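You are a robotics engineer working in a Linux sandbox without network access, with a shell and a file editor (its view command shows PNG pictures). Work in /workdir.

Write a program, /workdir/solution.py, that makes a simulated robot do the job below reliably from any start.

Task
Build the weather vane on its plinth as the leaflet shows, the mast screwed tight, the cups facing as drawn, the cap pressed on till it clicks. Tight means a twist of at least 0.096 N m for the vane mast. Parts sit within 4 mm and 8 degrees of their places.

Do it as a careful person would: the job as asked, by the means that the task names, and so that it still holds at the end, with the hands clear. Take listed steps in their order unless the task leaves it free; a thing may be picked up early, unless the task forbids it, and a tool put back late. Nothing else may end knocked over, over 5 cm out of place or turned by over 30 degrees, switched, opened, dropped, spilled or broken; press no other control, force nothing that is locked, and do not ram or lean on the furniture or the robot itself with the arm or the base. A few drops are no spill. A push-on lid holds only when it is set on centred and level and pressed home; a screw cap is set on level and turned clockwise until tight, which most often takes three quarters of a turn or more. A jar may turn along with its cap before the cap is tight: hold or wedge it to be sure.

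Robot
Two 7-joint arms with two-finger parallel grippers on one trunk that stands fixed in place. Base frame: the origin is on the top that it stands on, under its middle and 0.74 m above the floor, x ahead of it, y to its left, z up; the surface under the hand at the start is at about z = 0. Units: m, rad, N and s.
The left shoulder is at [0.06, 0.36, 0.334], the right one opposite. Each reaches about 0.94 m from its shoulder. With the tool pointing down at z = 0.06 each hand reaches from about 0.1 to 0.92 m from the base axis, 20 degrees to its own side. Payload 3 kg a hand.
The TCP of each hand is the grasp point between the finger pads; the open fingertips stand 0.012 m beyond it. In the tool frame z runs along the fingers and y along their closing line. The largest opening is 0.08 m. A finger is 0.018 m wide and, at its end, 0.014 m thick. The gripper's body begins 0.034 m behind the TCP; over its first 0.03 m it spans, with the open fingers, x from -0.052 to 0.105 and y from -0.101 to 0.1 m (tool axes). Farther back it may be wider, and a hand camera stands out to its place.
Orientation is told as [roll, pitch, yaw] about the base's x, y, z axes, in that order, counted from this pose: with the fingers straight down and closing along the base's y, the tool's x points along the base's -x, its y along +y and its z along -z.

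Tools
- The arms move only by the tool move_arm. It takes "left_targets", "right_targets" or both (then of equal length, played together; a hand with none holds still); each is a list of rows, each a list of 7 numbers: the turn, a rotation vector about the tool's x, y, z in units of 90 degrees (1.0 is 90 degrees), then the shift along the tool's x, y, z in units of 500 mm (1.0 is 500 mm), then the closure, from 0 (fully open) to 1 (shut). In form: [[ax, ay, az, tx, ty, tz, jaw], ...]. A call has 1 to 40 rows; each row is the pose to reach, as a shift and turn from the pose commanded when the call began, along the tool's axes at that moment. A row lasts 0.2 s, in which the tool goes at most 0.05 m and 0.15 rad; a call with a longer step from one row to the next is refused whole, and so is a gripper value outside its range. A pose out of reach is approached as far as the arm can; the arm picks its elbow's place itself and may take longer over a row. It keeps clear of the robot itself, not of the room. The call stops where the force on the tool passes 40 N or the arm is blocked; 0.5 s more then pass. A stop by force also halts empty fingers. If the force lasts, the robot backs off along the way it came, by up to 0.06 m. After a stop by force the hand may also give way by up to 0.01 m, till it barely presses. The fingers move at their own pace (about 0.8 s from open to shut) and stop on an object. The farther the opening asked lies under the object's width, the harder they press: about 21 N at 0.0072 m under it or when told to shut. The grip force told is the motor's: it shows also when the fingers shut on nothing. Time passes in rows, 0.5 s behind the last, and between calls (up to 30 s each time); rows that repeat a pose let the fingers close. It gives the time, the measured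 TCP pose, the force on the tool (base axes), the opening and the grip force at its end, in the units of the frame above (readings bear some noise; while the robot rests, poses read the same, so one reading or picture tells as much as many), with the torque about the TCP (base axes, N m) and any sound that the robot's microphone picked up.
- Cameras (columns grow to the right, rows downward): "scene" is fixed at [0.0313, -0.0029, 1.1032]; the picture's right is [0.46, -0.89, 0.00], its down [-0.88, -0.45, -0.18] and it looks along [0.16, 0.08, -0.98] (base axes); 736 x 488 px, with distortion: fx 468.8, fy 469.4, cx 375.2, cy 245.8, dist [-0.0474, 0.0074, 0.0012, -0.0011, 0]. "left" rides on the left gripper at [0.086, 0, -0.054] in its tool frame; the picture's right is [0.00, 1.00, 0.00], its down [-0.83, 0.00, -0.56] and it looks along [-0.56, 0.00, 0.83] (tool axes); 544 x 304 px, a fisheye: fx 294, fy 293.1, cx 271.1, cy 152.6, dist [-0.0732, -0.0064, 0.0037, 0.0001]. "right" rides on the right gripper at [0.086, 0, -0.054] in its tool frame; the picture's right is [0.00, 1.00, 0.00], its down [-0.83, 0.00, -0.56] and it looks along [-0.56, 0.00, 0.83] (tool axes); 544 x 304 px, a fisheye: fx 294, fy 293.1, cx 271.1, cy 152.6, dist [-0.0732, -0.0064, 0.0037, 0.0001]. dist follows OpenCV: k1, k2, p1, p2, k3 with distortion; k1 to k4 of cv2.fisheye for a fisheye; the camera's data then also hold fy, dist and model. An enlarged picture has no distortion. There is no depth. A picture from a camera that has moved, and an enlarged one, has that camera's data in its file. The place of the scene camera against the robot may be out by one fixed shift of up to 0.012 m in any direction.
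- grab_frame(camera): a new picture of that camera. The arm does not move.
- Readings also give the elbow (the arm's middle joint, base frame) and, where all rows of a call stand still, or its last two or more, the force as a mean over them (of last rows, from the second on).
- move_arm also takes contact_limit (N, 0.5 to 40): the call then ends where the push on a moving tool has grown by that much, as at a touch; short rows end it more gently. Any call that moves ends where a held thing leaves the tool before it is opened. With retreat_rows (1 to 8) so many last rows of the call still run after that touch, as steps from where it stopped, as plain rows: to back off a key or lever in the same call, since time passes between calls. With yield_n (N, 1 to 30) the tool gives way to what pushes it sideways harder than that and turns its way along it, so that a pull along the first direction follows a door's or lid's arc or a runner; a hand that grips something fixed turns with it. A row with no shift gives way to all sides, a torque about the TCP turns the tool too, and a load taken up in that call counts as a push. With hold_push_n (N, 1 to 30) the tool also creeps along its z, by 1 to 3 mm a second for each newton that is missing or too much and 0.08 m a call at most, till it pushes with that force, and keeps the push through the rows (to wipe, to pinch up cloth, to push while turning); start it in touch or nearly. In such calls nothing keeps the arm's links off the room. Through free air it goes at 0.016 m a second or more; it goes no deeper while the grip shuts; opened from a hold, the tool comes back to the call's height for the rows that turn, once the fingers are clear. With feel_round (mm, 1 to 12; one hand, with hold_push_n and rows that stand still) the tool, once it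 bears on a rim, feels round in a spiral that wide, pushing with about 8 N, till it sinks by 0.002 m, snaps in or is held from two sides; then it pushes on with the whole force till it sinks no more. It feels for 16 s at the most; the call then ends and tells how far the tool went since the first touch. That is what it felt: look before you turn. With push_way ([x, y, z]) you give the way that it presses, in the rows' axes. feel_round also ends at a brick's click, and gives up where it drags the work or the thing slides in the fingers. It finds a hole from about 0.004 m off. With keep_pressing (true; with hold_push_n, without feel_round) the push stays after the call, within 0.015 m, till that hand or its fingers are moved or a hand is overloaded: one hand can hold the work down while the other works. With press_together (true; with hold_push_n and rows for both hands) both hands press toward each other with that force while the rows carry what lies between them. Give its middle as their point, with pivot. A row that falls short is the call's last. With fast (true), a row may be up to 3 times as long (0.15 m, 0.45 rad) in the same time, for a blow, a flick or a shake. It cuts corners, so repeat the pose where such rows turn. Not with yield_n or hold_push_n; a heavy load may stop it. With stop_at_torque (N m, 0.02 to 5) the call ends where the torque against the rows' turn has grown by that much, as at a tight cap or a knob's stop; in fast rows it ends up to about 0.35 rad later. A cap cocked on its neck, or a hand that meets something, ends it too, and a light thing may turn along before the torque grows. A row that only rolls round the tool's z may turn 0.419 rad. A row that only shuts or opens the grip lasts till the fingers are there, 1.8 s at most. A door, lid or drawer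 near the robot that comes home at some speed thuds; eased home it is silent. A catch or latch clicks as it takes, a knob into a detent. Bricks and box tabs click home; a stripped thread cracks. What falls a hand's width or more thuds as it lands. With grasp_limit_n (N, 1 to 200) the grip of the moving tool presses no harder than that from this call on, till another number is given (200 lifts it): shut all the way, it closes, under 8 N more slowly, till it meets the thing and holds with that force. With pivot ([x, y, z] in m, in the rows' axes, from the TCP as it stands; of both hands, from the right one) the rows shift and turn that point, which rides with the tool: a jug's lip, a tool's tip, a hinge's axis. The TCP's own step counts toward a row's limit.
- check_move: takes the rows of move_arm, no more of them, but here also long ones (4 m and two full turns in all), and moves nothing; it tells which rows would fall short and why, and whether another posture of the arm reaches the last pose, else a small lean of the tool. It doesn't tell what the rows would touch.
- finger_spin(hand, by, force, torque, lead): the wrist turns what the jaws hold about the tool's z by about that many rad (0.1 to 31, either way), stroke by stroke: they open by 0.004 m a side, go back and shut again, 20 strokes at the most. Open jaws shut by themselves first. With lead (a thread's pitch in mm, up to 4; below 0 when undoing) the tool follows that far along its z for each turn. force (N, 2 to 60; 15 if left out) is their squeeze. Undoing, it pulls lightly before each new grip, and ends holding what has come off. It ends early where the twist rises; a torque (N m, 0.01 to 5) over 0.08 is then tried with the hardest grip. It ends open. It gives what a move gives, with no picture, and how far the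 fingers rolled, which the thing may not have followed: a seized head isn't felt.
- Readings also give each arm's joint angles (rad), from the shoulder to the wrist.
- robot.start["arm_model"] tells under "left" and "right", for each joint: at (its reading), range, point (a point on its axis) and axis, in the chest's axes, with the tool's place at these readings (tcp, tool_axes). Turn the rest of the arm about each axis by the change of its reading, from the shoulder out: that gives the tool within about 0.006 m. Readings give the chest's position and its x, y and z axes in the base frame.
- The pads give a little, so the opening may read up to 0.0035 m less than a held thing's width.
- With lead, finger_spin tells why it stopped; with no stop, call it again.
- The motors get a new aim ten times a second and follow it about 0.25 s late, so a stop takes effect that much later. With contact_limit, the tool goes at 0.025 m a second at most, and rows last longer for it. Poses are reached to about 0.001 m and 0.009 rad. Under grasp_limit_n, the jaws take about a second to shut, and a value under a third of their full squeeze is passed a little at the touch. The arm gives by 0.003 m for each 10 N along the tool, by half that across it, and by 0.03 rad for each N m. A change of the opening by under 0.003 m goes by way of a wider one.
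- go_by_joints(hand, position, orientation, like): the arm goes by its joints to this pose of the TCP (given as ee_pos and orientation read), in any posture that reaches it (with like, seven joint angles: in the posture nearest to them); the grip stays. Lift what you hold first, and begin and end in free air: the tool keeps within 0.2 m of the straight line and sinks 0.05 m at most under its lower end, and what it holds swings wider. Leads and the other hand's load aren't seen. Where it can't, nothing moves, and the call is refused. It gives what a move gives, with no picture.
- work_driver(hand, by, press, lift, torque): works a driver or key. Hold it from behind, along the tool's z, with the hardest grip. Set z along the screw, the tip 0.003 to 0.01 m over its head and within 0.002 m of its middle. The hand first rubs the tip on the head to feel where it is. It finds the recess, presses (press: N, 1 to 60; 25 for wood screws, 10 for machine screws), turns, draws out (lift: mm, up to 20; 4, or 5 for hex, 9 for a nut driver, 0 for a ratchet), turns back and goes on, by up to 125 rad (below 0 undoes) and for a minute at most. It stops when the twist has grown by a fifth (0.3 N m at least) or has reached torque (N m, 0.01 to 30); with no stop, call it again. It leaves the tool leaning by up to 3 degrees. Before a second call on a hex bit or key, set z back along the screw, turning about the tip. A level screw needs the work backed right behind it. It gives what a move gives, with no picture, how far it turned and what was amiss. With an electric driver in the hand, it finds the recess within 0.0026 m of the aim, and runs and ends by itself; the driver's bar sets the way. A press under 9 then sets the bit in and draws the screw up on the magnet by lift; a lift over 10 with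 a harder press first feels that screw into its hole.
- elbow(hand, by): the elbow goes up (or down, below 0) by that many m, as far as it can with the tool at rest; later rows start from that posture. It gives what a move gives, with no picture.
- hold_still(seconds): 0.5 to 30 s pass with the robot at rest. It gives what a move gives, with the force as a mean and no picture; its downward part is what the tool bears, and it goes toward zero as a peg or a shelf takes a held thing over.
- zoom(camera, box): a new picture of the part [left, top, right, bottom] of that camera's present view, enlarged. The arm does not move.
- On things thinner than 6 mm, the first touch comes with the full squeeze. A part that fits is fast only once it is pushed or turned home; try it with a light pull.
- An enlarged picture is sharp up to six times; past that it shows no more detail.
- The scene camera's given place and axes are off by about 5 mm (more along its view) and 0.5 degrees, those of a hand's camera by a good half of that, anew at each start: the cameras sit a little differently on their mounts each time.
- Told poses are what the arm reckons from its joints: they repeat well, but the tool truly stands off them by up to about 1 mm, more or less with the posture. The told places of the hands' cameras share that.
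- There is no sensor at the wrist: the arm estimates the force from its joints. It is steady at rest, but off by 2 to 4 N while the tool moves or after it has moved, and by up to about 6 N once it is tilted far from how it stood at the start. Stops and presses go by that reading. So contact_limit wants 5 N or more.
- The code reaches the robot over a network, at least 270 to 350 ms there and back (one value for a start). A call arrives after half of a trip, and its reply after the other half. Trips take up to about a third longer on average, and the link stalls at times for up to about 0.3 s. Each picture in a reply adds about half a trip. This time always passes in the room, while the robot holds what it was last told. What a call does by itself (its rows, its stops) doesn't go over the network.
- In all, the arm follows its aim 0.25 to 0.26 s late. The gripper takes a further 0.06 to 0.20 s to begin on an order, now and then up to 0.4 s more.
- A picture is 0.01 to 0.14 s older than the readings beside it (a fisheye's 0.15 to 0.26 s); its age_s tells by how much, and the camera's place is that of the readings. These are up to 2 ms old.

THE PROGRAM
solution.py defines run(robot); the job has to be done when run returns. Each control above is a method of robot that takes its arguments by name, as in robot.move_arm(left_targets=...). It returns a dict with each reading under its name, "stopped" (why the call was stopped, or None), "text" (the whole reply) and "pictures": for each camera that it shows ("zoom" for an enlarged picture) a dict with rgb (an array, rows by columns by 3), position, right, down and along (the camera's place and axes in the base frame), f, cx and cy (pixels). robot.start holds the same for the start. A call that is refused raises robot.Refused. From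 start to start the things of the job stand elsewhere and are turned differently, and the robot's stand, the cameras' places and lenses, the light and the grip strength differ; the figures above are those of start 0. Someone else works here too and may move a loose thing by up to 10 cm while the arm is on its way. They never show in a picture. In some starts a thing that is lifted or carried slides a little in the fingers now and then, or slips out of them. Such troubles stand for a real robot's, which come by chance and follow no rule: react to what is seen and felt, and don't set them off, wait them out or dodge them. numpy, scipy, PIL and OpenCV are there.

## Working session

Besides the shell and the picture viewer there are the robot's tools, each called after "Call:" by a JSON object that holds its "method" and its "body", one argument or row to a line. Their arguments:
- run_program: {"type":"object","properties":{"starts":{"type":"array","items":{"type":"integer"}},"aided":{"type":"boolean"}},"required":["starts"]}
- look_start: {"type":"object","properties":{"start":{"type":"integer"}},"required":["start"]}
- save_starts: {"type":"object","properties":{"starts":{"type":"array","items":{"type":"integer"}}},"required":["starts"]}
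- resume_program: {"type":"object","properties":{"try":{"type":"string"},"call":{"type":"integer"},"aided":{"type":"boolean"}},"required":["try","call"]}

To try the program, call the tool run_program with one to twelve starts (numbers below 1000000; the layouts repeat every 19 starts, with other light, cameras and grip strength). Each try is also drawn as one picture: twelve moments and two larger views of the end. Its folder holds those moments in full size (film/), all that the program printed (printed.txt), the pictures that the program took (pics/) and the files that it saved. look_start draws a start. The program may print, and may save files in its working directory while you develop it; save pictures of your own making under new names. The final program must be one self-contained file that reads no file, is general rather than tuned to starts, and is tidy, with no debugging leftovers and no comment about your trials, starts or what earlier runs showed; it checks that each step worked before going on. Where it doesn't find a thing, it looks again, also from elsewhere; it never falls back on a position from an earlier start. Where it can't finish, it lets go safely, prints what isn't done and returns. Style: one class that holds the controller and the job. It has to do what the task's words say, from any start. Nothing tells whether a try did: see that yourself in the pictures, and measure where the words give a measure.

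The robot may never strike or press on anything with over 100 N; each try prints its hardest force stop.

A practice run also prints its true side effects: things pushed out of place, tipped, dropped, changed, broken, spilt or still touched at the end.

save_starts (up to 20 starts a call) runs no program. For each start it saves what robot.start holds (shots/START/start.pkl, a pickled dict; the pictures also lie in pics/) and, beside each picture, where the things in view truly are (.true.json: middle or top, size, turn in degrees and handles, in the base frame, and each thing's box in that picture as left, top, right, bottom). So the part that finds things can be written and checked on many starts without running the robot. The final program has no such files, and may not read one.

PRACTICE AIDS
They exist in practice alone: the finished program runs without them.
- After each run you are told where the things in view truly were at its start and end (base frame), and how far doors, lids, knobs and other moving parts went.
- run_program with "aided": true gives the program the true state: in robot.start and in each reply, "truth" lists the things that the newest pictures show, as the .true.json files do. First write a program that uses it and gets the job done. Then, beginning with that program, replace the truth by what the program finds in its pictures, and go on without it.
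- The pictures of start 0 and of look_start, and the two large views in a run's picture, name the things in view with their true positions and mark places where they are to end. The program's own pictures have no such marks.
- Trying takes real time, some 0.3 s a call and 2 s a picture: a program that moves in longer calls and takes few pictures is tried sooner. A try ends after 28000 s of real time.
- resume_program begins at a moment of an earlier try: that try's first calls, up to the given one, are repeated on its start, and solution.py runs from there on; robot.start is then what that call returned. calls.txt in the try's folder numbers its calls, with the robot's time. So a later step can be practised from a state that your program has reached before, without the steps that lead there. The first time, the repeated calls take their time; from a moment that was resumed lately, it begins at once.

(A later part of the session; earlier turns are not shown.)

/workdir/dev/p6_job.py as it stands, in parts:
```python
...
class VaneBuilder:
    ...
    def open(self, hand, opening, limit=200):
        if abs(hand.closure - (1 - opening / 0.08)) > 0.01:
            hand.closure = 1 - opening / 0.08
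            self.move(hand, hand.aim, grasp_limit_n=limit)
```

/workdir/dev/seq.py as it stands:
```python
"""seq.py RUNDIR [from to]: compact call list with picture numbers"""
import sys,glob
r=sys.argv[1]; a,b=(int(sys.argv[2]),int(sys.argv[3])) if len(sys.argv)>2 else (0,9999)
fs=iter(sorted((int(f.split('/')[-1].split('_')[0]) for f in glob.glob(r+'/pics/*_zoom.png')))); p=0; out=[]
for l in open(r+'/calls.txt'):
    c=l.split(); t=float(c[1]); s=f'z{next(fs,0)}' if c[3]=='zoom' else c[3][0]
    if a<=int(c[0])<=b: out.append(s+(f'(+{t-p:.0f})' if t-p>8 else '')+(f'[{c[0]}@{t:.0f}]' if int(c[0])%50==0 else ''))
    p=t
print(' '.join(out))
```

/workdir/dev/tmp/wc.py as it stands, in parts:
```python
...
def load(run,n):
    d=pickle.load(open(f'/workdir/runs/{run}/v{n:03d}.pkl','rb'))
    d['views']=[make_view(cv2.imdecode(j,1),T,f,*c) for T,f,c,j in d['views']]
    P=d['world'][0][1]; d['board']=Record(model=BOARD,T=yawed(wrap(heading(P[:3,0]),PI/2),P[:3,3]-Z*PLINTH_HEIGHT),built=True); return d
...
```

```bash
cd /workdir; for s in 107 108 110 113; do echo "== $s"; cat runs/024_start$s/printed.txt | head -40; done; python3 dev/seq.py runs/024_start108 | fold -w 4000 | tail -c 2600; ls runs/024_start108; cat dev/mont.py
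```

```text
== 107
Trying again, as the tile slipped out of the fingers.
Trying again, as the tile has slid in the fingers.
Trying again, as the cup is not to be seen at its seat.
Trying again, as the cup is not to be seen at its seat.
Trying again, as the cup is not to be seen at its seat.
Trying again, as the cup does not sit right.
Trying again, as the cup is not where it was.
Trying again, as the cup is not to be seen at its seat.
The weather vane is built.
== 108
Trying again, as the cup did not stay where it was put.
Trying again, as the shaft slipped out of the fingers.
Trying again, as the cross slipped out of the fingers.
Trying again, as the cup slipped out of the fingers.
Trying again, as the cup is not to be seen at its seat.
Trying again, as the cup is not to be seen at its seat.
Trying again, as the cup slipped out of the fingers.
Trying again, as the cup slipped out of the fingers.
Trying again, as a part is not to be seen.
Trying again, as a part is not to be seen.
Trying again, as a part is not to be seen.
Trying again, as a part is not to be seen.
Stopped, as a part is not to be seen.
Not done: cup, cap, fin, head.
== 110
Trying again, as the tile has slid in the fingers.
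Trying again, as the head is not to be seen at its seat.
Trying again, as the cup is not to be seen at its seat.
Trying again, as the cup is not to be seen at its seat.
Trying again, as the cup is not to be seen at its seat.
Trying again, as the cup is not where it was.
The weather vane is built.
== 113
Trying again, as the tile is not to be seen at its seat.
Trying again, as the fin slipped out of the fingers.
Trying again, as the fin is not to be seen at its seat.
Trying again, as the fin is not to be seen at its seat.
Trying again, as the fin is not to be seen at its seat.
Trying again, as the fin slipped out of the fingers.
Trying again, as the fingers missed the fin.
Trying again, as the fin is not to be seen at its seat.
Trying again, as the fin sticks on its way in.
Trying again, as the cup is not to be seen at its seat.
Trying again, as the cup is not to be seen at its seat.
Trying again, as the cup is not to be seen at its seat.
The weather vane is built.
g g g(+9) g z239 z240 m z242 z243 m z245 z246 m z248 z249 m m z252 z253 g g m g g g z261 m m m z265 g g g g z270 z272 m z274 z275 m z277 z278 m z280[250@595] z281 m m z284 z285 m g z288 m m m z292 g g g z297 z298 m z300 z301 m z303 z304 m z306 z307 m m z310 z311 m g g z315 m m m z320 g m g g z325 z326 z327 z328 z329 z330 g g[300@669] z333 z334 z335 z336 z337 z338 g(+32) m g g z344 m m m z348 g g z351 z352 m z354 z355 m z357 z358 m z360 z361 m m z365 z366 m g z369 m m m z373 g g g m g z379 z380 m z382 z383 m[350@775] z385 z386 m z388 z389 m m z393 z394 g m g g z399 m m m z403 g g g m g z409 z410 m z412 z413 m z416 z417 m z419 z420 m m z423 z424 g m g g z429 m m m z433 g g g[400@857] z437 z438 m z440 z441 m z443 z444 m z447 z448 m m z451 z452 m g g z456 m m m z460 g g g m g z466 z467 z468 z469 z470 z471 g g z474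 z475 z476 z477 z478 z479 g(+18) z482 g z484 m g z487 m[450@947] m m m g m g z495 z496 z497 z498 z499 z500 g g z503 z504 z505 z506 z507 z508 g(+16) z511 g z513 m g z516 m m m z520 g g g z525 m m m m m z531 m g g g z536 m m m z541[500@1038] g g m g z546 z547 m z549 z550 m z552 z553 m z555 z556 m m z559 z560 g m g g z565 m m m z569 g g g z574 z575 m z577 z578 m z580 z581 m z583 z584 m m z587 z588 m g g z592[550@1118] m m m z596 g g g m g z602 z603 m z605 g g z608 z609 m z611 g g z615 z616 m z618 z619 m z621 z622 m z624 z625 m z627 z628 m m m z632 z633 g m g z637 z638 z639 z640 z641 z642 g[600@1191] m g g z647 m m m z651 g m g g z657 z658 z659 z660 z661 z662 g g z665 z666 z667 z668 z669 z670 g(+16) g z673 z674 z675 z676 z677 z678 g(+25) g z681 z682 z683 z684 z685 z686 g(+32) m g g z692 m m m[650@1320] m m m g g g z702 z703 z704 z705 z706 z707 g g z710 z711 z712 z713 z714 z715 g(+22) g z718 z719 z720 z721 z722 z723 g(+25) g z727 z728 z729 z730 z731 z732 m(+32) g g z736 m m m z740 g g z743 m m m[700@1454] m m z749 m g z752 m m m z756 g g g g z762 z763 m z765 z766 m z768 z769 m z771 z772 m z774 z775 m m z778 z779 g g g g m g z787 z788 z789 z790 z791 z792 g g z795 z796 z797 z798[750@1528] z799 z800 g(+18) g z804 z805 z806 z807 z808 z809 g(+29) g z812 z813 z814 z815 z816 z817 g(+28) g z820 z821 z822 z823 z824 z825 g(+9) g z828 z829 z830 z831 z832 z833 g(+16) g z837 z838 z839 z840 z841 z842 g(+28) g z845 z846 z847 z848 z849 z850[800@1684] g(+31) g z853 z854 z855 z856 z857 z858 g g z861 z862 z863 z864 z865 z866 g(+19) g z870 z871 z872 z873 z874 z875 g(+27) g z878 z879 z880 z881 z882 z883 g(+32) g z886 z887 z888 z889 z890 z891 g g z894 z895 z896 z897 z898 z899 g(+15) g[850@1852] z903 z904 z905 z906 z907 z908 g(+20) g z911 z912 z913 z914 z915 z916 g(+25) g g g
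calls.txt
film
film.png
pics
printed.txt
solution.py
import sys
from PIL import Image, ImageDraw
# usage: mont.py out cols size rot files...
out,cols,size,rot=sys.argv[1],int(sys.argv[2]),int(sys.argv[3]),int(sys.argv[4]); fs=sys.argv[5:]
ims=[Image.open(f).convert('RGB').rotate(rot) for f in fs]
h=int(size*max(i.height/i.width for i in ims))
W=Image.new('RGB',(cols*size,h*((len(fs)+cols-1)//cols)))
for i,(f,im) in enumerate(zip(fs,ims)):
    im=im.resize((size,int(size*im.height/im.width)),Image.LANCZOS); ImageDraw.Draw(im).text((3,3),f.split('/')[-1],fill=(255,255,0))
    W.paste(im,((i%cols)*size,(i//cols)*h))
W.save(out)
```

```bash
cd /workdir; cat dev/p2_kit.py
```

```text
# ----------------------------------------------------------------------------------------------------- the kit

HALF, FULL = range(0, 91, 10), range(0, 360, 15)
RESCUE = 3


def grips(points, closing, width, cost=0.0, leans=range(-90, 91, 10), back=0):
    """Tool poses that put the middle of the pads on the points, leaning about the closing line by so many degrees."""
    down = X if closing is Z else unit(closing * closing[2] - Z)
    result = []
    for point, lean, side in itertools.product(points, leans, (1, -1)):
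        along = rot(closing * np.radians(lean)) @ down
        turn = np.stack([np.cross(side * closing, along), side * closing, along], 1)
        T = pose((point - (3 + back) * along) * MM, turn)
        result.append(Record(T=T, width=width * MM, cost=cost, doubt=0.0, flat=False))
    return result


def edge_grips(point, closing, width, thickness, cost=RESCUE):
    """Grips on the edges of a plate that lies flat, with the fingertips just short of what it lies on.

    Leaning fingers touch it with their corners only, which gives a poor hold on a thin plate.
    """
    leans = [way * lean for way in (1, -1) for lean in (35, 45, 55, 70, 90, 110, 130)]
    result = grips([point], closing, width, cost, leans)
    for grip in result:
        across, _, along = grip.T[:3, :3].T
        side = np.sign(along[1])
        shift = -9 * (along + across * np.clip(2 * side * across[1], -1, 1))
        shift[1] = side * (thickness / 2 - 1 - 9 * (abs(along[1]) + abs(across[1])))
        grip.T, grip.flat = shifted(grip.T, shift * MM), True
        grip.doubt = 3.0 * (thickness < 5 and abs(along[1]) < 0.99)
    return result


def turns(count, flips=False):
    """The poses in which a part looks the same; one that flips turns over about the height given."""
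    result = [yawed(k * 2 * PI / count) for k in range(count)]
    return result + [pose(Z * 2 * flips * MM, rot(X * PI)) @ T for T in result] if flips else result


def part_model(solids, marks=(), same=(np.eye(4),), rests=(-Z,), peg=0, grips=(), spacing=5, dyed=None):
    """A part's model.  Its stances are, for each way to rest, the turns about the upright that look unlike."""
    m = model(solids, marks, spacing, same=same, rests=unit(np.array(rests)), peg=peg * MM, grips=grips, stances=[])
    m.dyed, m.body = m.solids[:dyed], part_model(solids[:-1]) if peg else m
    for rest in m.rests:
        alike = sum(rest @ T[:3, :3] @ rest > 0.99 for T in same)
        yaws = np.radians(np.arange(0, 360 / alike, 5 if m.radius > 0.06 else 15)) if alike < 12 else [0]
        m.stances.append([rot(Z * yaw) @ aligning(rest, -Z) for yaw in yaws])
    return m


def bores(height):
    return [(ring(4.2, height + 0.01), Z), (ring(4.2, -0.01), -Z)]


def tab(length, width, depth):
    return np.concatenate([box(length, width, (1.1 - depth, 0.2)), box(length - 1.6, width - 1.6, (-depth, 0))])


def cone_of_cup(*profile):
    return lathe(*profile) @ rot(Y * PI / 2).T + 25 * Z


def build_kit():
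    """The parts.  Each has its origin where it rests on its seat, and z up as built.

    `peg` is how far it reaches into its seat, and `rests` are its own directions that can point down on a table.
    A grip that costs as much as RESCUE only serves to move a part to a better place.
    """
    rose = [(np.array([a + (0.4,), b + (0.4,)]), Z) for a, b in
            (((0, 0), (17.2, 17.2)), ((17.2, 17.2), (45, 0)), ((17.2, -17.2), (45, 0)))]
    return {
        'plinth': part_model(
            [box(130, 130, (-24.5, 0)), lathe((3, 0), (3, 10.3), (2.1, 11.2))],
            [(ring(45.2, 0.4, 96), Z)] + around(rose + [hole(53, 6.4, 26.4, 0)], 4), same=turns(4), spacing=7),
        'mast': part_model(
            [drum(10, 0, 84.5, 0.8), lathe((3, 84.5), (3, 190.5), (2, 192))],
            same=turns(12), rests=[-Z, X], spacing=4, dyed=1,
            grips=grips([(0, 0, 173)], Y, 6, leans=[0]) + grips([(0, 0, 72)], Y, 20, 1.5)
            + grips([(0, 0, 20)], Y, 20, RESCUE, (60, 90, 120)) + grips([(0, 0, 130)], Y, 6, RESCUE, (60, 90, 120))),
        'tile': part_model(
            [box(40, 6, (0, 36), 1.1), tab(26, 6, 11)], same=turns(2), rests=[-Z, Y, X, Z], peg=11,
            grips=grips([(0, 0, 25)], X, 40, 0.3) + grips([(x, 0, 26) for x in (-9, 9)], Y, 6)
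            + grips([(13, 0, 3)], Y, 6, RESCUE, FULL)
            + edge_grips((0, 0, 25), X, 40, 6, 1.5) + edge_grips((0, 0, 12.5), Z, 47, 6)),
        'bead': part_model(
            [drum(9, 0, 14, 1.5)], bores(14), same=turns(12, 7), rests=[-Z, X],
            grips=grips([(0, 0, 11)], Y, 18, 0, HALF) + grips([(0, 0, 7)], Y, 18, 0.5, HALF, 2)
            + grips([(0, 0, 7)], Z, 14, RESCUE, (0, 15), 2)),
        'shaft': part_model(
            [box(200, 12, (5, 16)), drum(12, 0, 20, 1)],
            [hole(80, 20.5, 4.5, 16), hole(-80, 20.5, 4.5, 16)] + bores(20), same=turns(2), rests=[-Z, Y, Z],
            grips=grips([(0, 0, 12)], Y, 24) + grips([(x, 0, 12) for x in (-60, 60)], Y, 12, RESCUE)),
        'fin': part_model(
            [plate([(-30, 0), (26, 0), (4, 38), (-45, 38)], 4), tab(20, 4, 10)], peg=10,
            rests=[-Z, Y, -Y, Z, (-0.43, 0, -0.9), (-0.93, 0, -0.37), (0.87, 0, 0.5)],
            grips=grips([(-3, 0, 23)], Y, 4) + grips([(-9, 0, 27)], Y, 4, 0.6) + grips([(-25, 0, 29)], Y, 4, 2)
            + grips([(-22, 0, 6), (12, 0, 6)], Y, 4, RESCUE, FULL)
            + edge_grips((-15, 0, 22), np.array([0.9, 0, 0.436]), 47, 4, 1.5) + edge_grips((-2, 0, 14), Z, 48, 4)),
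        'head': part_model(
            [plate([(-18, 0), (42, 0), (42, 1.7), (-18, 32)], 4), tab(20, 4, 10)], peg=10,
            rests=[-Z, Y, -Y, -X, (0.45, 0, 0.89), (0.29, 0, -0.96)],
            grips=grips([(-3, 0, 15)], Y, 4) + grips([(-7, 0, 18)], Y, 4, 0.4) + grips([(-10, 0, 21)], Y, 4, 1)
            + grips([(-3, 0, 0), (25, 0, 5)], Y, 4, RESCUE, FULL)
            + edge_grips((12, 0, 4), X, 60, 4) + edge_grips((-11, 0, 11), Z, 42, 4)),
        'spacer': part_model(
            [drum(7, 0, 42, 0.5)], bores(42), same=turns(12, 21), rests=[-Z, X],
            grips=grips([(0, 0, 37)], Y, 14, 0, HALF) + grips([(0, 0, 28)], Y, 14, 0.5, HALF, 3)
            + grips([(0, 0, 21)], Z, 42, RESCUE, (0, 15), 3)),
        'cross': part_model(
            [box(152, 16, (0, 10)), box(16, 152, (0, 10)), drum(12, 0, 22, 1)],
            around([hole(66, 8.4, 8.4, 10)], 4) + bores(22), same=turns(4), rests=[-Z, Z],
            grips=grips([(0, 0, 21)], unit(X + Y), 24) + grips([(0, 0, 21)], Y, 24)
            + grips([(50, 0, 7)], Y, 16, RESCUE)),
        'cup': part_model(
            [cone_of_cup((14, -16), (21, 16), (20.1, 16.6)), box(14, 14, (0, 10)), tab(8, 8, 9)], peg=9,
            rests=[-Z, X, -X, (-0.21, 0.91, -0.36), (-0.21, -0.91, -0.36), (-0.21, 0, 0.98)],
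            grips=grips([(0, 0, 25)], X, 33, 0.7, range(-170, 181, 10), back=14)
            + [grip for roll in (0, -0.35, 0.35, -0.7, 0.7)
               for grip in grips([(-6, 0, 25)], rot(X * roll) @ Y, 36, abs(roll), range(-135, 136, 15))]
            + [grip for roll in (-1.2, 1.2) for grip in grips([(17, 0, 25)], rot(X * roll) @ Y, 42, RESCUE, FULL)]),
        'cap': part_model(
            [lathe((9, 0), (9, 14.5), (7.5, 16.2), (5, 17.4), (1, 18))], same=turns(12), rests=[-Z, X, Z],
            grips=grips([(0, 0, 13)], Y, 18, 0, HALF) + grips([(0, 0, 10)], Y, 18, 0.5, range(0, 140, 10), 2)
            + grips([(0, 0, 9)], Z, 18, RESCUE, (0, 15), 2)),
    }


KIT = build_kit()

# What stands round the plinth, counted from the board's top under its middle: the board with its label, the table near
# it, points on the leaflet that leans behind it, and how much room the arms have ahead and to the left.
PLINTH_HEIGHT, BOARD_HEIGHT = 24.5 * MM, 19 * MM
BOARD = model([box((-132, 210), 836, (-19, 0))], spacing=50)
BOARD_RIM = np.concatenate([np.linspace(a, b, 100) for a, b in BOARD.ends if a[2] == b[2] == 0])
LABEL = model([box((-126, -104), 112, (0, 0.5))], spacing=50)
TABLE = model([box((-230, 215), 1120, (-38, -19))], spacing=100)
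LEAFLET = np.array([(0.235 + z / 4, y, z) for z in np.arange(-0.01, 0.26, 0.015) for y in np.linspace(-0.22, 0.22, 31)])
ROOM = np.array([0.415, 0.635])

# The edges of a fully open finger that its own hand's camera sees, in the tool's frame.
FINGER_EDGES = np.array([[(9, 43, -6.2), (9, 48, -6.2)], [(-9, 41.5, -5.95), (-9, 47.5, -5.95)],
                         [(-8, 48.56, -6), (8, 48.56, -6)], [(9, 49.4, -5), (9, 49.36, 6)],
                         [(9, 54.35, -5), (9, 54.24, 6)], [(9, 42, 8.9), (9, 52, 8.9)],
                         [(-9, 48.28, -7), (-9, 53.44, -17)], [(9, 56.02, -7), (9, 64.79, -20)],
                         [(9, 48.28, -7), (9, 56.92, -20)]])
OPEN_FINGERS = model([], [(edge * (1, side, 1), unit(X - Z)) for edge in FINGER_EDGES for side in (1, -1)])


@functools.lru_cache(maxsize=None)
def hand_model(opening):
    """The hand as boxes in the tool's frame, for an opening in whole millimetres."""
    half = opening / 2
    fingers = [box(18, (half, half + 14.5), (-6, 12)), box(20, (half + 8, half + 22), (-20, -6)),
               box(22, (half + 6, half + 27), (-34, -20))]
    body = [box(40, 202, (-50, -34)), box(52, 206, (-100, -50)), box(44, 206, (-150, -100)), box(88, 88, (-160, -108)),
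            box((-53, -26), 34, (-80, -42)), box((72, 92), 32, (-60, -41)), box((68, 108), 32, (-82, -50)),
            box((25, 70), 16, (-104, -63))]
    m = model(fingers + [finger * (1, -1, 1) for finger in fingers] + body, spacing=8)
    m.boxes = np.array([bounds(solid) for solid in m.solids])
    return m


def bounds(points):
    """The middle and the half sizes of the box round the points."""
    return (points.min(0) + points.max(0)) / 2, (points.max(0) - points.min(0)) / 2
```

```bash
cd /workdir; ls runs/024_start108/pics | sed -n '1,6p'; P=runs/024_start108/pics; python3 dev/mont.py /tmp/m.png 5 360 0 $(for n in 592 596 602 603 605 608 609 611 615 616 618 619 621 622 624 625 627 628 632 633; do ls $P/${n}_*.png; done)
```

```text
000_left.json
000_left.png
000_right.json
000_right.png
000_scene.json
000_scene.png
```

View /tmp/m.png

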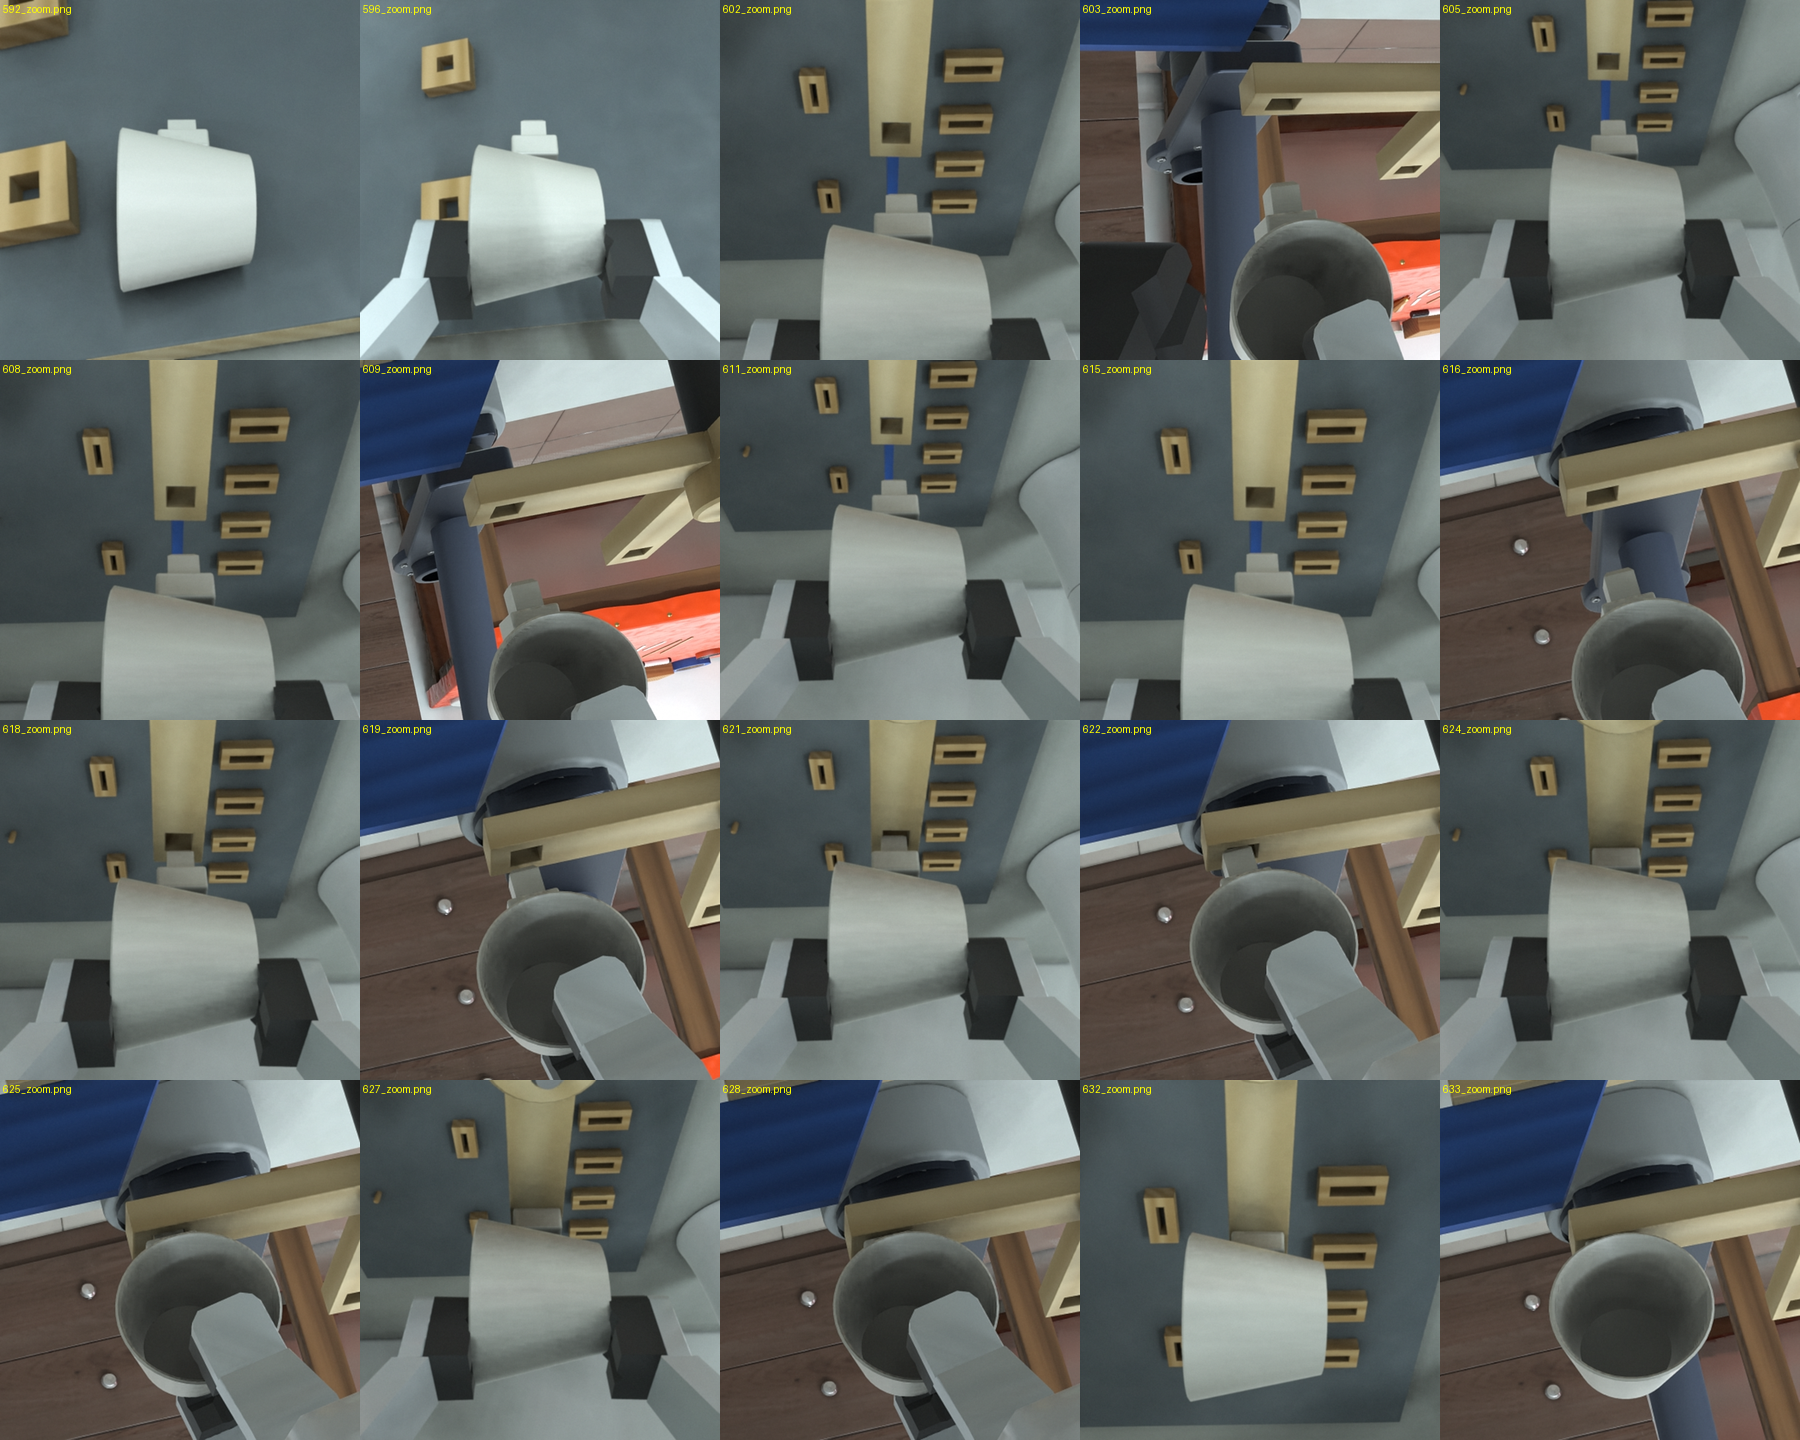

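```bash
cd /workdir; cat dev/replay.py; sed -n 555,560p runs/024_start108/calls.txt | cut -c1-600; cat dev/p3_fit.py
```

```text
"""replays the first survey of a recorded try offline, then goes on kinematically"""
import sys
__name__='x'; exec(open('/workdir/dev/fake.py').read())
class Rep(Off):
    live=True
    def zoom(s,hand,frame):
        if not s.live: return Record()
        f=s.files.pop(0)[:-5]; j=json.load(open(f+'.json')); rgb=np.array(Image.open(f+'.png').convert('RGB'))
        cam=pose(j['position'],rot(rotvec(np.stack([j['right'],j['down'],j['along']],1))))
        return make_view(rgb,cam@inv(s.told[hand.name])@hand.mount,j['f'],j['cx'],j['cy'])
    def calibrate(s,hand):
        hand.T=s.true_T(hand); Dev.calibrate(s,hand)
    def true_T(s,hand):
        j=json.load(open(s.files[0]))
        return pose(j['position'],rot(rotvec(np.stack([j['right'],j['down'],j['along']],1))))@inv(s.told[hand.name])
    def look_closer(s,*a): pass
    def survey(s):
        if s.live: Dev.survey(s); s.live=False
        s.unsure=False
def replay(run,n):
    os.makedirs(f'/tmp/w{n}',exist_ok=True); os.chdir(f'/tmp/w{n}'); r=Fake(n); d=Rep(r); d.dir=f'/workdir/runs/{run}_start{n}'; d.files=sorted(__import__('glob').glob(d.dir+'/pics/*_zoom.json'),key=lambda f:int(os.path.basename(f).split('_')[0])); d.told={h.name:h.mount.copy() for h in d.hands}; d.c0=time.process_time()
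    f=f'/tmp/rep_{run}_{n}.pkl'
    if os.path.exists(f):
        st=pickle.load(open(f,'rb')); d.live=False; d.unsure=False
        for t,T in zip((d.plinth,d.board,*d.parts),st.pop('T')): t.T=T
        vars(d).update(st)
    else:
        d.survey(); pickle.dump(dict(T=[t.T for t in(d.plinth,d.board,*d.parts)],**{k:getattr(d,k) for k in('walls','free','fixtures','pins')}),open(f,'wb'))
    return d
def allok(opts):
    ok=[]
    for o in opts:
        while o.checks and np.isfinite(o.cost): o.cost+=o.checks.pop()(o)
        if np.isfinite(o.cost): ok.append(o)
    return ok
555 1127.5 s go_by_joints
556 1132.2 s go_by_joints
557 1133.6 s go_by_joints
558 1135.1 s move_arm
559 1139.9 s go_by_joints
560 1140.2 s zoom


# ----------------------------------------------------------------------------------- laying models on pictures

def camera_pose(picture):
    return pose(picture['position'], rot(rotvec(np.stack([picture['right'], picture['down'], picture['along']], 1))))


def make_view(rgb, T, f, cx, cy):
    """A picture without distortion; T is the camera's pose (x to the right, y down, z along the view)."""
    return Record(rgb=rgb, smooth=cv2.GaussianBlur(rgb.astype(np.float32), (0, 0), 0.9), T=T, f=f,
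                  centre=np.array([cx, cy]), size=np.array(rgb.shape[1::-1]), slack=None)


def project(view, points):
    local = apply(inv(view.T), points)
    return view.f * local[..., :2] / np.maximum(local[..., 2:], 1e-3) + view.centre


def back_project(view, pixels, height):
    rays = np.insert((np.asarray(pixels, float) - view.centre) / view.f, 2, 1, axis=-1) @ view.T[:3, :3].T
    return view.T[:3, 3] + rays * (height - view.T[2, 3]) / rays[..., 2:]


def hidden(eye, points, things, grow=-0.15 * MM):
    """Which of the points the things hide from the eye."""
    result = np.zeros(len(points), bool)
    for thing in things:
        back = inv(thing.T)
        start, local = apply(back, eye), apply(back, points)
        rays = unit(local - start)
        near = np.flatnonzero(norm(np.cross(thing.model.middle - start, rays)) < thing.model.radius + grow)
        for planes in thing.model.planes if len(near) else ():
            height = planes[:, :3] @ start + planes[:, 3] - grow
            if height.max() < 0.02:  # the camera's own housing
                continue
            rate = (local[near] - start) @ planes[:, :3].T
            cut = -height / np.where(np.abs(rate) < 1e-12, 1e-12, rate)
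            enter = np.where(rate < 0, cut, 0).max(1)
            result[near] |= enter < np.where(rate >= 0, cut, 1).min(1).clip(max=1)
    return result


def edge_points(view, thing, others=(), count=350):
    """Points on the visible edges of a thing: their places, pixels, and the edges' normals in the picture."""
    m, eye = thing.model, view.T[:3, 3]
    facing = np.einsum('ek,ejk->ej', unit(apply(inv(thing.T), eye) - m.ends.mean(1)), m.normals)
    outline = (facing[:, 0] > 0) != (facing[:, 1] > 0)
    chosen = outline | (m.sharp & (facing.min(1) > 0.08))
    ends = apply(thing.T, m.ends[chosen])
    pixels = project(view, ends)
    lengths = norm(pixels[:, 1] - pixels[:, 0]).clip(1e-6, 3000)
    lengths /= np.sqrt(np.maximum(1, lengths / 40))  # a long straight edge tells less than its length suggests
    total = np.cumsum(lengths)
    stations = np.arange(1.0, total[-1], max(2.0, total[-1] / (3 * count))) if len(total) else np.zeros(0)
    index = np.searchsorted(total, stations)
    share = ((total[index] - stations) / lengths[index])[:, None]
    points = ends[index, 0] * share + ends[index, 1] * (1 - share)
    normals = unit(pixels[index, 1] - pixels[index, 0])[:, ::-1] * (1, -1)
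    at = project(view, points)
    keep = np.flatnonzero((at > 4).all(1) & (at < view.size - 5).all(1) & ((points - eye) @ view.T[:3, 2] > 0.02))
    keep = keep[~hidden(eye, points[keep], [thing]) & ~hidden(eye, points[keep], others, 0.2 * MM)]
    keep = keep[np.linspace(0, len(keep) - 1, min(count, len(keep))).astype(int)]
    return points[keep], at[keep], normals[keep]


def edge_strength(view, pixels, normals, reach):
    """How marked an edge is (0 to 1) at each whole-pixel step along the normals."""
    steps = np.arange(-reach - 1, reach + 2)[None, :, None]
    profile = 0
    for side in (-1.5, 0, 1.5):
        grid = (pixels + side * normals[:, ::-1] * (1, -1))[:, None] + steps * normals[:, None]
        profile = profile + cv2.remap(view.smooth, grid.astype(np.float32), None, cv2.INTER_LINEAR,
                                      borderMode=cv2.BORDER_REPLICATE) / 3
    slope = norm(profile[:, 2:] - profile[:, :-2]) / (profile[:, 1:-1].mean(2) + 40)
    return slope / (slope + 0.08)


def nearest_edge(strength, expected, spread):
    """The offset and strength of the edge that best suits the expected offset, for each point."""
    reach = strength.shape[1] // 2
    left, middle, right = strength[:, :-2], strength[:, 1:-1], strength[:, 2:]
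    slopes = [s / (1 - s) for s in (left, middle, right)]
    offsets = np.arange(1 - reach, reach) + np.clip(
        0.5 * (slopes[0] - slopes[2]) / (slopes[0] - 2 * slopes[1] + slopes[2] - 1e-9), -0.5, 0.5)
    peaks = np.where((middle >= left) & (middle > right) & (middle > 0.2), middle, 0)
    best = (peaks ** 2 * np.exp(-0.5 * ((offsets - expected[:, None]) / spread) ** 2)).argmax(1)
    rows = np.arange(len(best))
    return offsets[rows, best], peaks[rows, best]


def fit(views, things, others=(), search=True):
    """Moves the things so that their edges lie on those in the views.

    thing.slack and view.slack (None for a fixed camera) tell how far each may be off, as a shift and a turn along
    its `axes` or those of the base.  Each thing gets its new pose T and its `match`, the share of its edges found.
    """
    movers = list(things) + [view for view in views if view.slack is not None]
    scales = block_diag(*(np.kron(np.eye(2), getattr(mover, 'axes', np.eye(3))) * mover.slack for mover in movers))
    first = [mover.T for mover in movers]
    pivots = [apply(thing.T, getattr(thing, 'pivot', thing.model.middle)) for thing in things]
    pivots += [pivots[0]] * (len(movers) - len(things))
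    state = np.zeros(len(scales))
    for stage in range(0 if search else 1, 4):
        rows, samples, owners = [], [], []
        for view, (k, thing) in itertools.product(views, enumerate(things)):
            points, pixels, normals = edge_points(view, thing, [t for t in (*things, *others) if t is not thing])
            if not len(points):
                continue
            depth = (points - view.T[:3, 3]) @ view.T[:3, 2]
            lean = -((pixels - view.centre) * normals).sum(1, keepdims=True) / view.f
            gain = np.hstack([normals, lean]) @ view.T[:3, :3].T * (view.f / depth)[:, None]
            row = np.zeros((len(points), len(state)))
            for j, mover in enumerate(movers):
                if mover is thing or mover is view:
                    lever = points - pivots[j] - (scales @ state)[6 * j:6 * j + 3]
                    row[:, 6 * j:6 * j + 6] = np.hstack([gain, np.cross(lever, gain)]) * (1 if j == k else -1)
            rows.append(row @ scales)
            samples.append((view, pixels, normals, np.maximum(0.6, 0.08 * MM * view.f / depth)))
            owners.append(np.full(len(points), k))
        if not rows:
            for thing in things:
                thing.match = 0.0
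            return
        J, owners, noise = np.concatenate(rows), np.concatenate(owners), np.concatenate([s[3] for s in samples])
        reach = int(np.clip(2.5 * np.percentile(norm(J), 90), 8, 110)) if stage == 0 else 10
        strength = np.concatenate([edge_strength(*sample[:3], reach) for sample in samples])
        step = sample_step(J, strength) if stage == 0 else np.zeros(len(state))
        for spread in (3.5, 2.5, 2.0, 1.5) if stage < 2 else (2.0, 1.5):
            offsets, peaks = nearest_edge(strength, J @ step, spread * noise[:, None] / 0.6)
            weights = peaks ** 2 / (1 + ((offsets - J @ step) / (spread * noise)) ** 2) ** 2 / (8 * noise ** 2)
            step = np.linalg.solve(J.T * weights @ J + np.eye(len(state)), J.T @ (weights * offsets) - state)
        state += step
        for j, mover in enumerate(movers):
            mover.T = twisted(first[j], (scales @ state)[6 * j:6 * j + 6], pivots[j])
    found = (np.abs(offsets - J @ step) < 2.5 * noise) * np.clip((peaks - 0.15) / 0.2, 0, 1)
    for k, thing in enumerate(things):
        thing.match = float(found[owners == k].mean()) if k in owners else 0.0


def sample_step(J, strength):
    """The step (in units of the slack) that puts the most points on edges, by sampling from coarse to fine."""
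    random = np.random.default_rng(0)
    every = max(1, len(J) // 350)
    J, strength = J[::every].astype(np.float32), strength[::every].astype(np.float32)
    reach = strength.shape[1] // 2
    base = np.arange(len(J))[:, None] * strength.shape[1] + reach
    best, width = np.zeros((1, J.shape[1])), 1.0
    scale = np.median(norm(J))
    while True:
        blur = max(1.0, 0.3 * width * scale)
        span = 2 * int(blur / 2) + 1
        wide = cv2.GaussianBlur(cv2.dilate(strength, np.ones((1, span))), (0, 0), blur, sigmaY=0.01).ravel()
        trials = np.concatenate([best, best[random.integers(len(best), size=1500)]
                                 + width * random.standard_normal((1500, J.shape[1]))])
        offsets = np.rint(J @ trials.T.astype(np.float32)).astype(int).clip(-reach, reach)
        scores = wide[base + offsets].mean(0) - 0.002 * (trials ** 2).sum(1)
        best = trials[np.argsort(-scores)[:40]]
        if width * scale < 2:
            return best[0]
        width *= 0.55
```

```bash
cd /workdir; P=runs/024_start108/pics; python3 dev/mont.py /tmp/m.png 6 300 0 $(for n in 516 520 525 531 536 541 637 638 639 640 641 642 647 651 657 658 659 660 661 662 692 702 703 704 705 706 707 736 740 752; do ls $P/${n}_*.png; done); grep -n "" runs/024_start108/calls.txt | sed -n '598,612p;645,660p'
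```

```text
598:598 1185.2 s zoom
599:599 1185.7 s zoom
600:600 1191.3 s go_by_joints
601:601 1192.7 s move_arm
602:602 1196.4 s go_by_joints
603:603 1197.8 s go_by_joints
604:604 1198.1 s zoom
605:605 1200.8 s move_arm
606:606 1202.2 s move_arm
607:607 1204.2 s move_arm
608:608 1204.5 s zoom
609:609 1207.8 s go_by_joints
610:610 1209.7 s move_arm
611:611 1213.6 s go_by_joints
612:612 1215.4 s go_by_joints
645:645 1313.0 s go_by_joints
646:646 1314.2 s go_by_joints
647:647 1314.5 s zoom
648:648 1317.2 s move_arm
649:649 1318.4 s move_arm
650:650 1320.4 s move_arm
651:651 1322.0 s move_arm
652:652 1323.2 s move_arm
653:653 1324.7 s move_arm
654:654 1326.1 s go_by_joints
655:655 1328.8 s go_by_joints
656:656 1330.7 s go_by_joints
657:657 1331.0 s zoom
658:658 1331.5 s zoom
659:659 1332.0 s zoom
660:660 1332.5 s zoom
```

View /tmp/m.png

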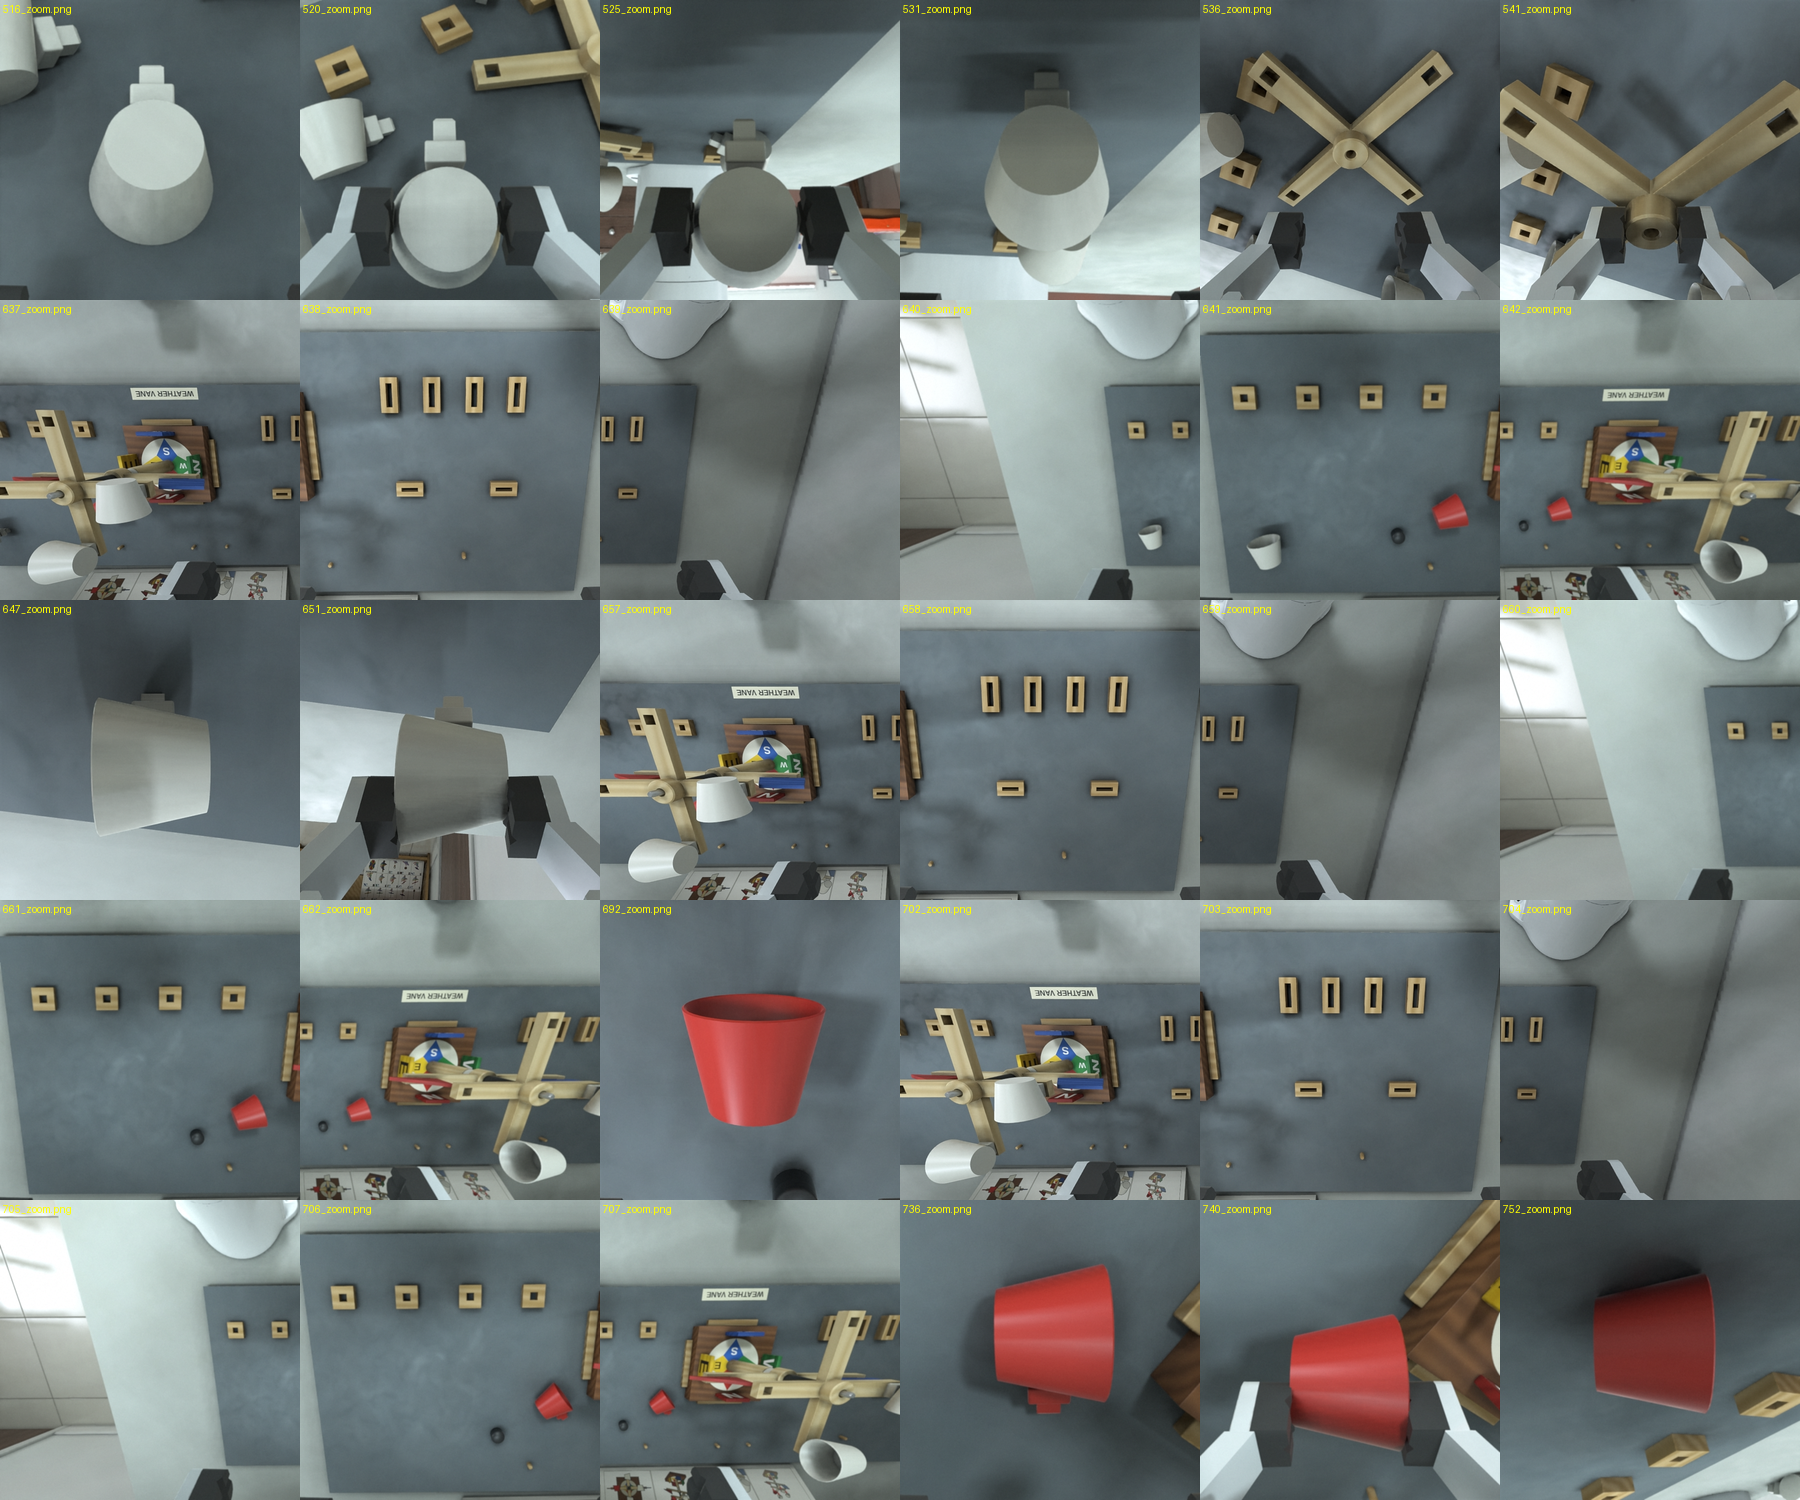

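```bash
cd /workdir; P=runs/024_start112/pics; python3 dev/mont.py /tmp/m.png 5 340 0 $(for n in 522 526 536 537 538 548 551 556 561 562; do ls $P/${n}_*.png; done); cat runs/024_start112/printed.txt; for n in 551 556 561; do python3 -c "
import json;j=json.load(open('$P/${n}_zoom.json'));print(j['position'],j['along'],j['right'])"; done
```

```text
Trying again, as the cup slipped out of the fingers.
Trying again, as there is no place for the cup.
Trying again, as there is no place for the cup.
Trying again, as there is no place for the cup.
Trying again, as there is no place for the cup.
Trying again, as there is no place for the cup.
Stopped, as there is no place for the cup.
The left hand is not clear yet, as there is no place for the cup.
The left hand is not clear yet, as there is no place for the cup.
Not done: cup, cap, fin, head.
[0.3737, -0.2419, 0.1929] [0.6742, -0.3565, -0.647] [-0.3599, 0.6064, -0.7091]
[0.4411, -0.3106, 0.1714] [0.2957, 0.2443, -0.9235] [-0.6277, 0.7784, 0.0049]
[0.4312, -0.3183, 0.1642] [0.299, 0.2505, -0.9208] [-0.6275, 0.7785, 0.008]
```

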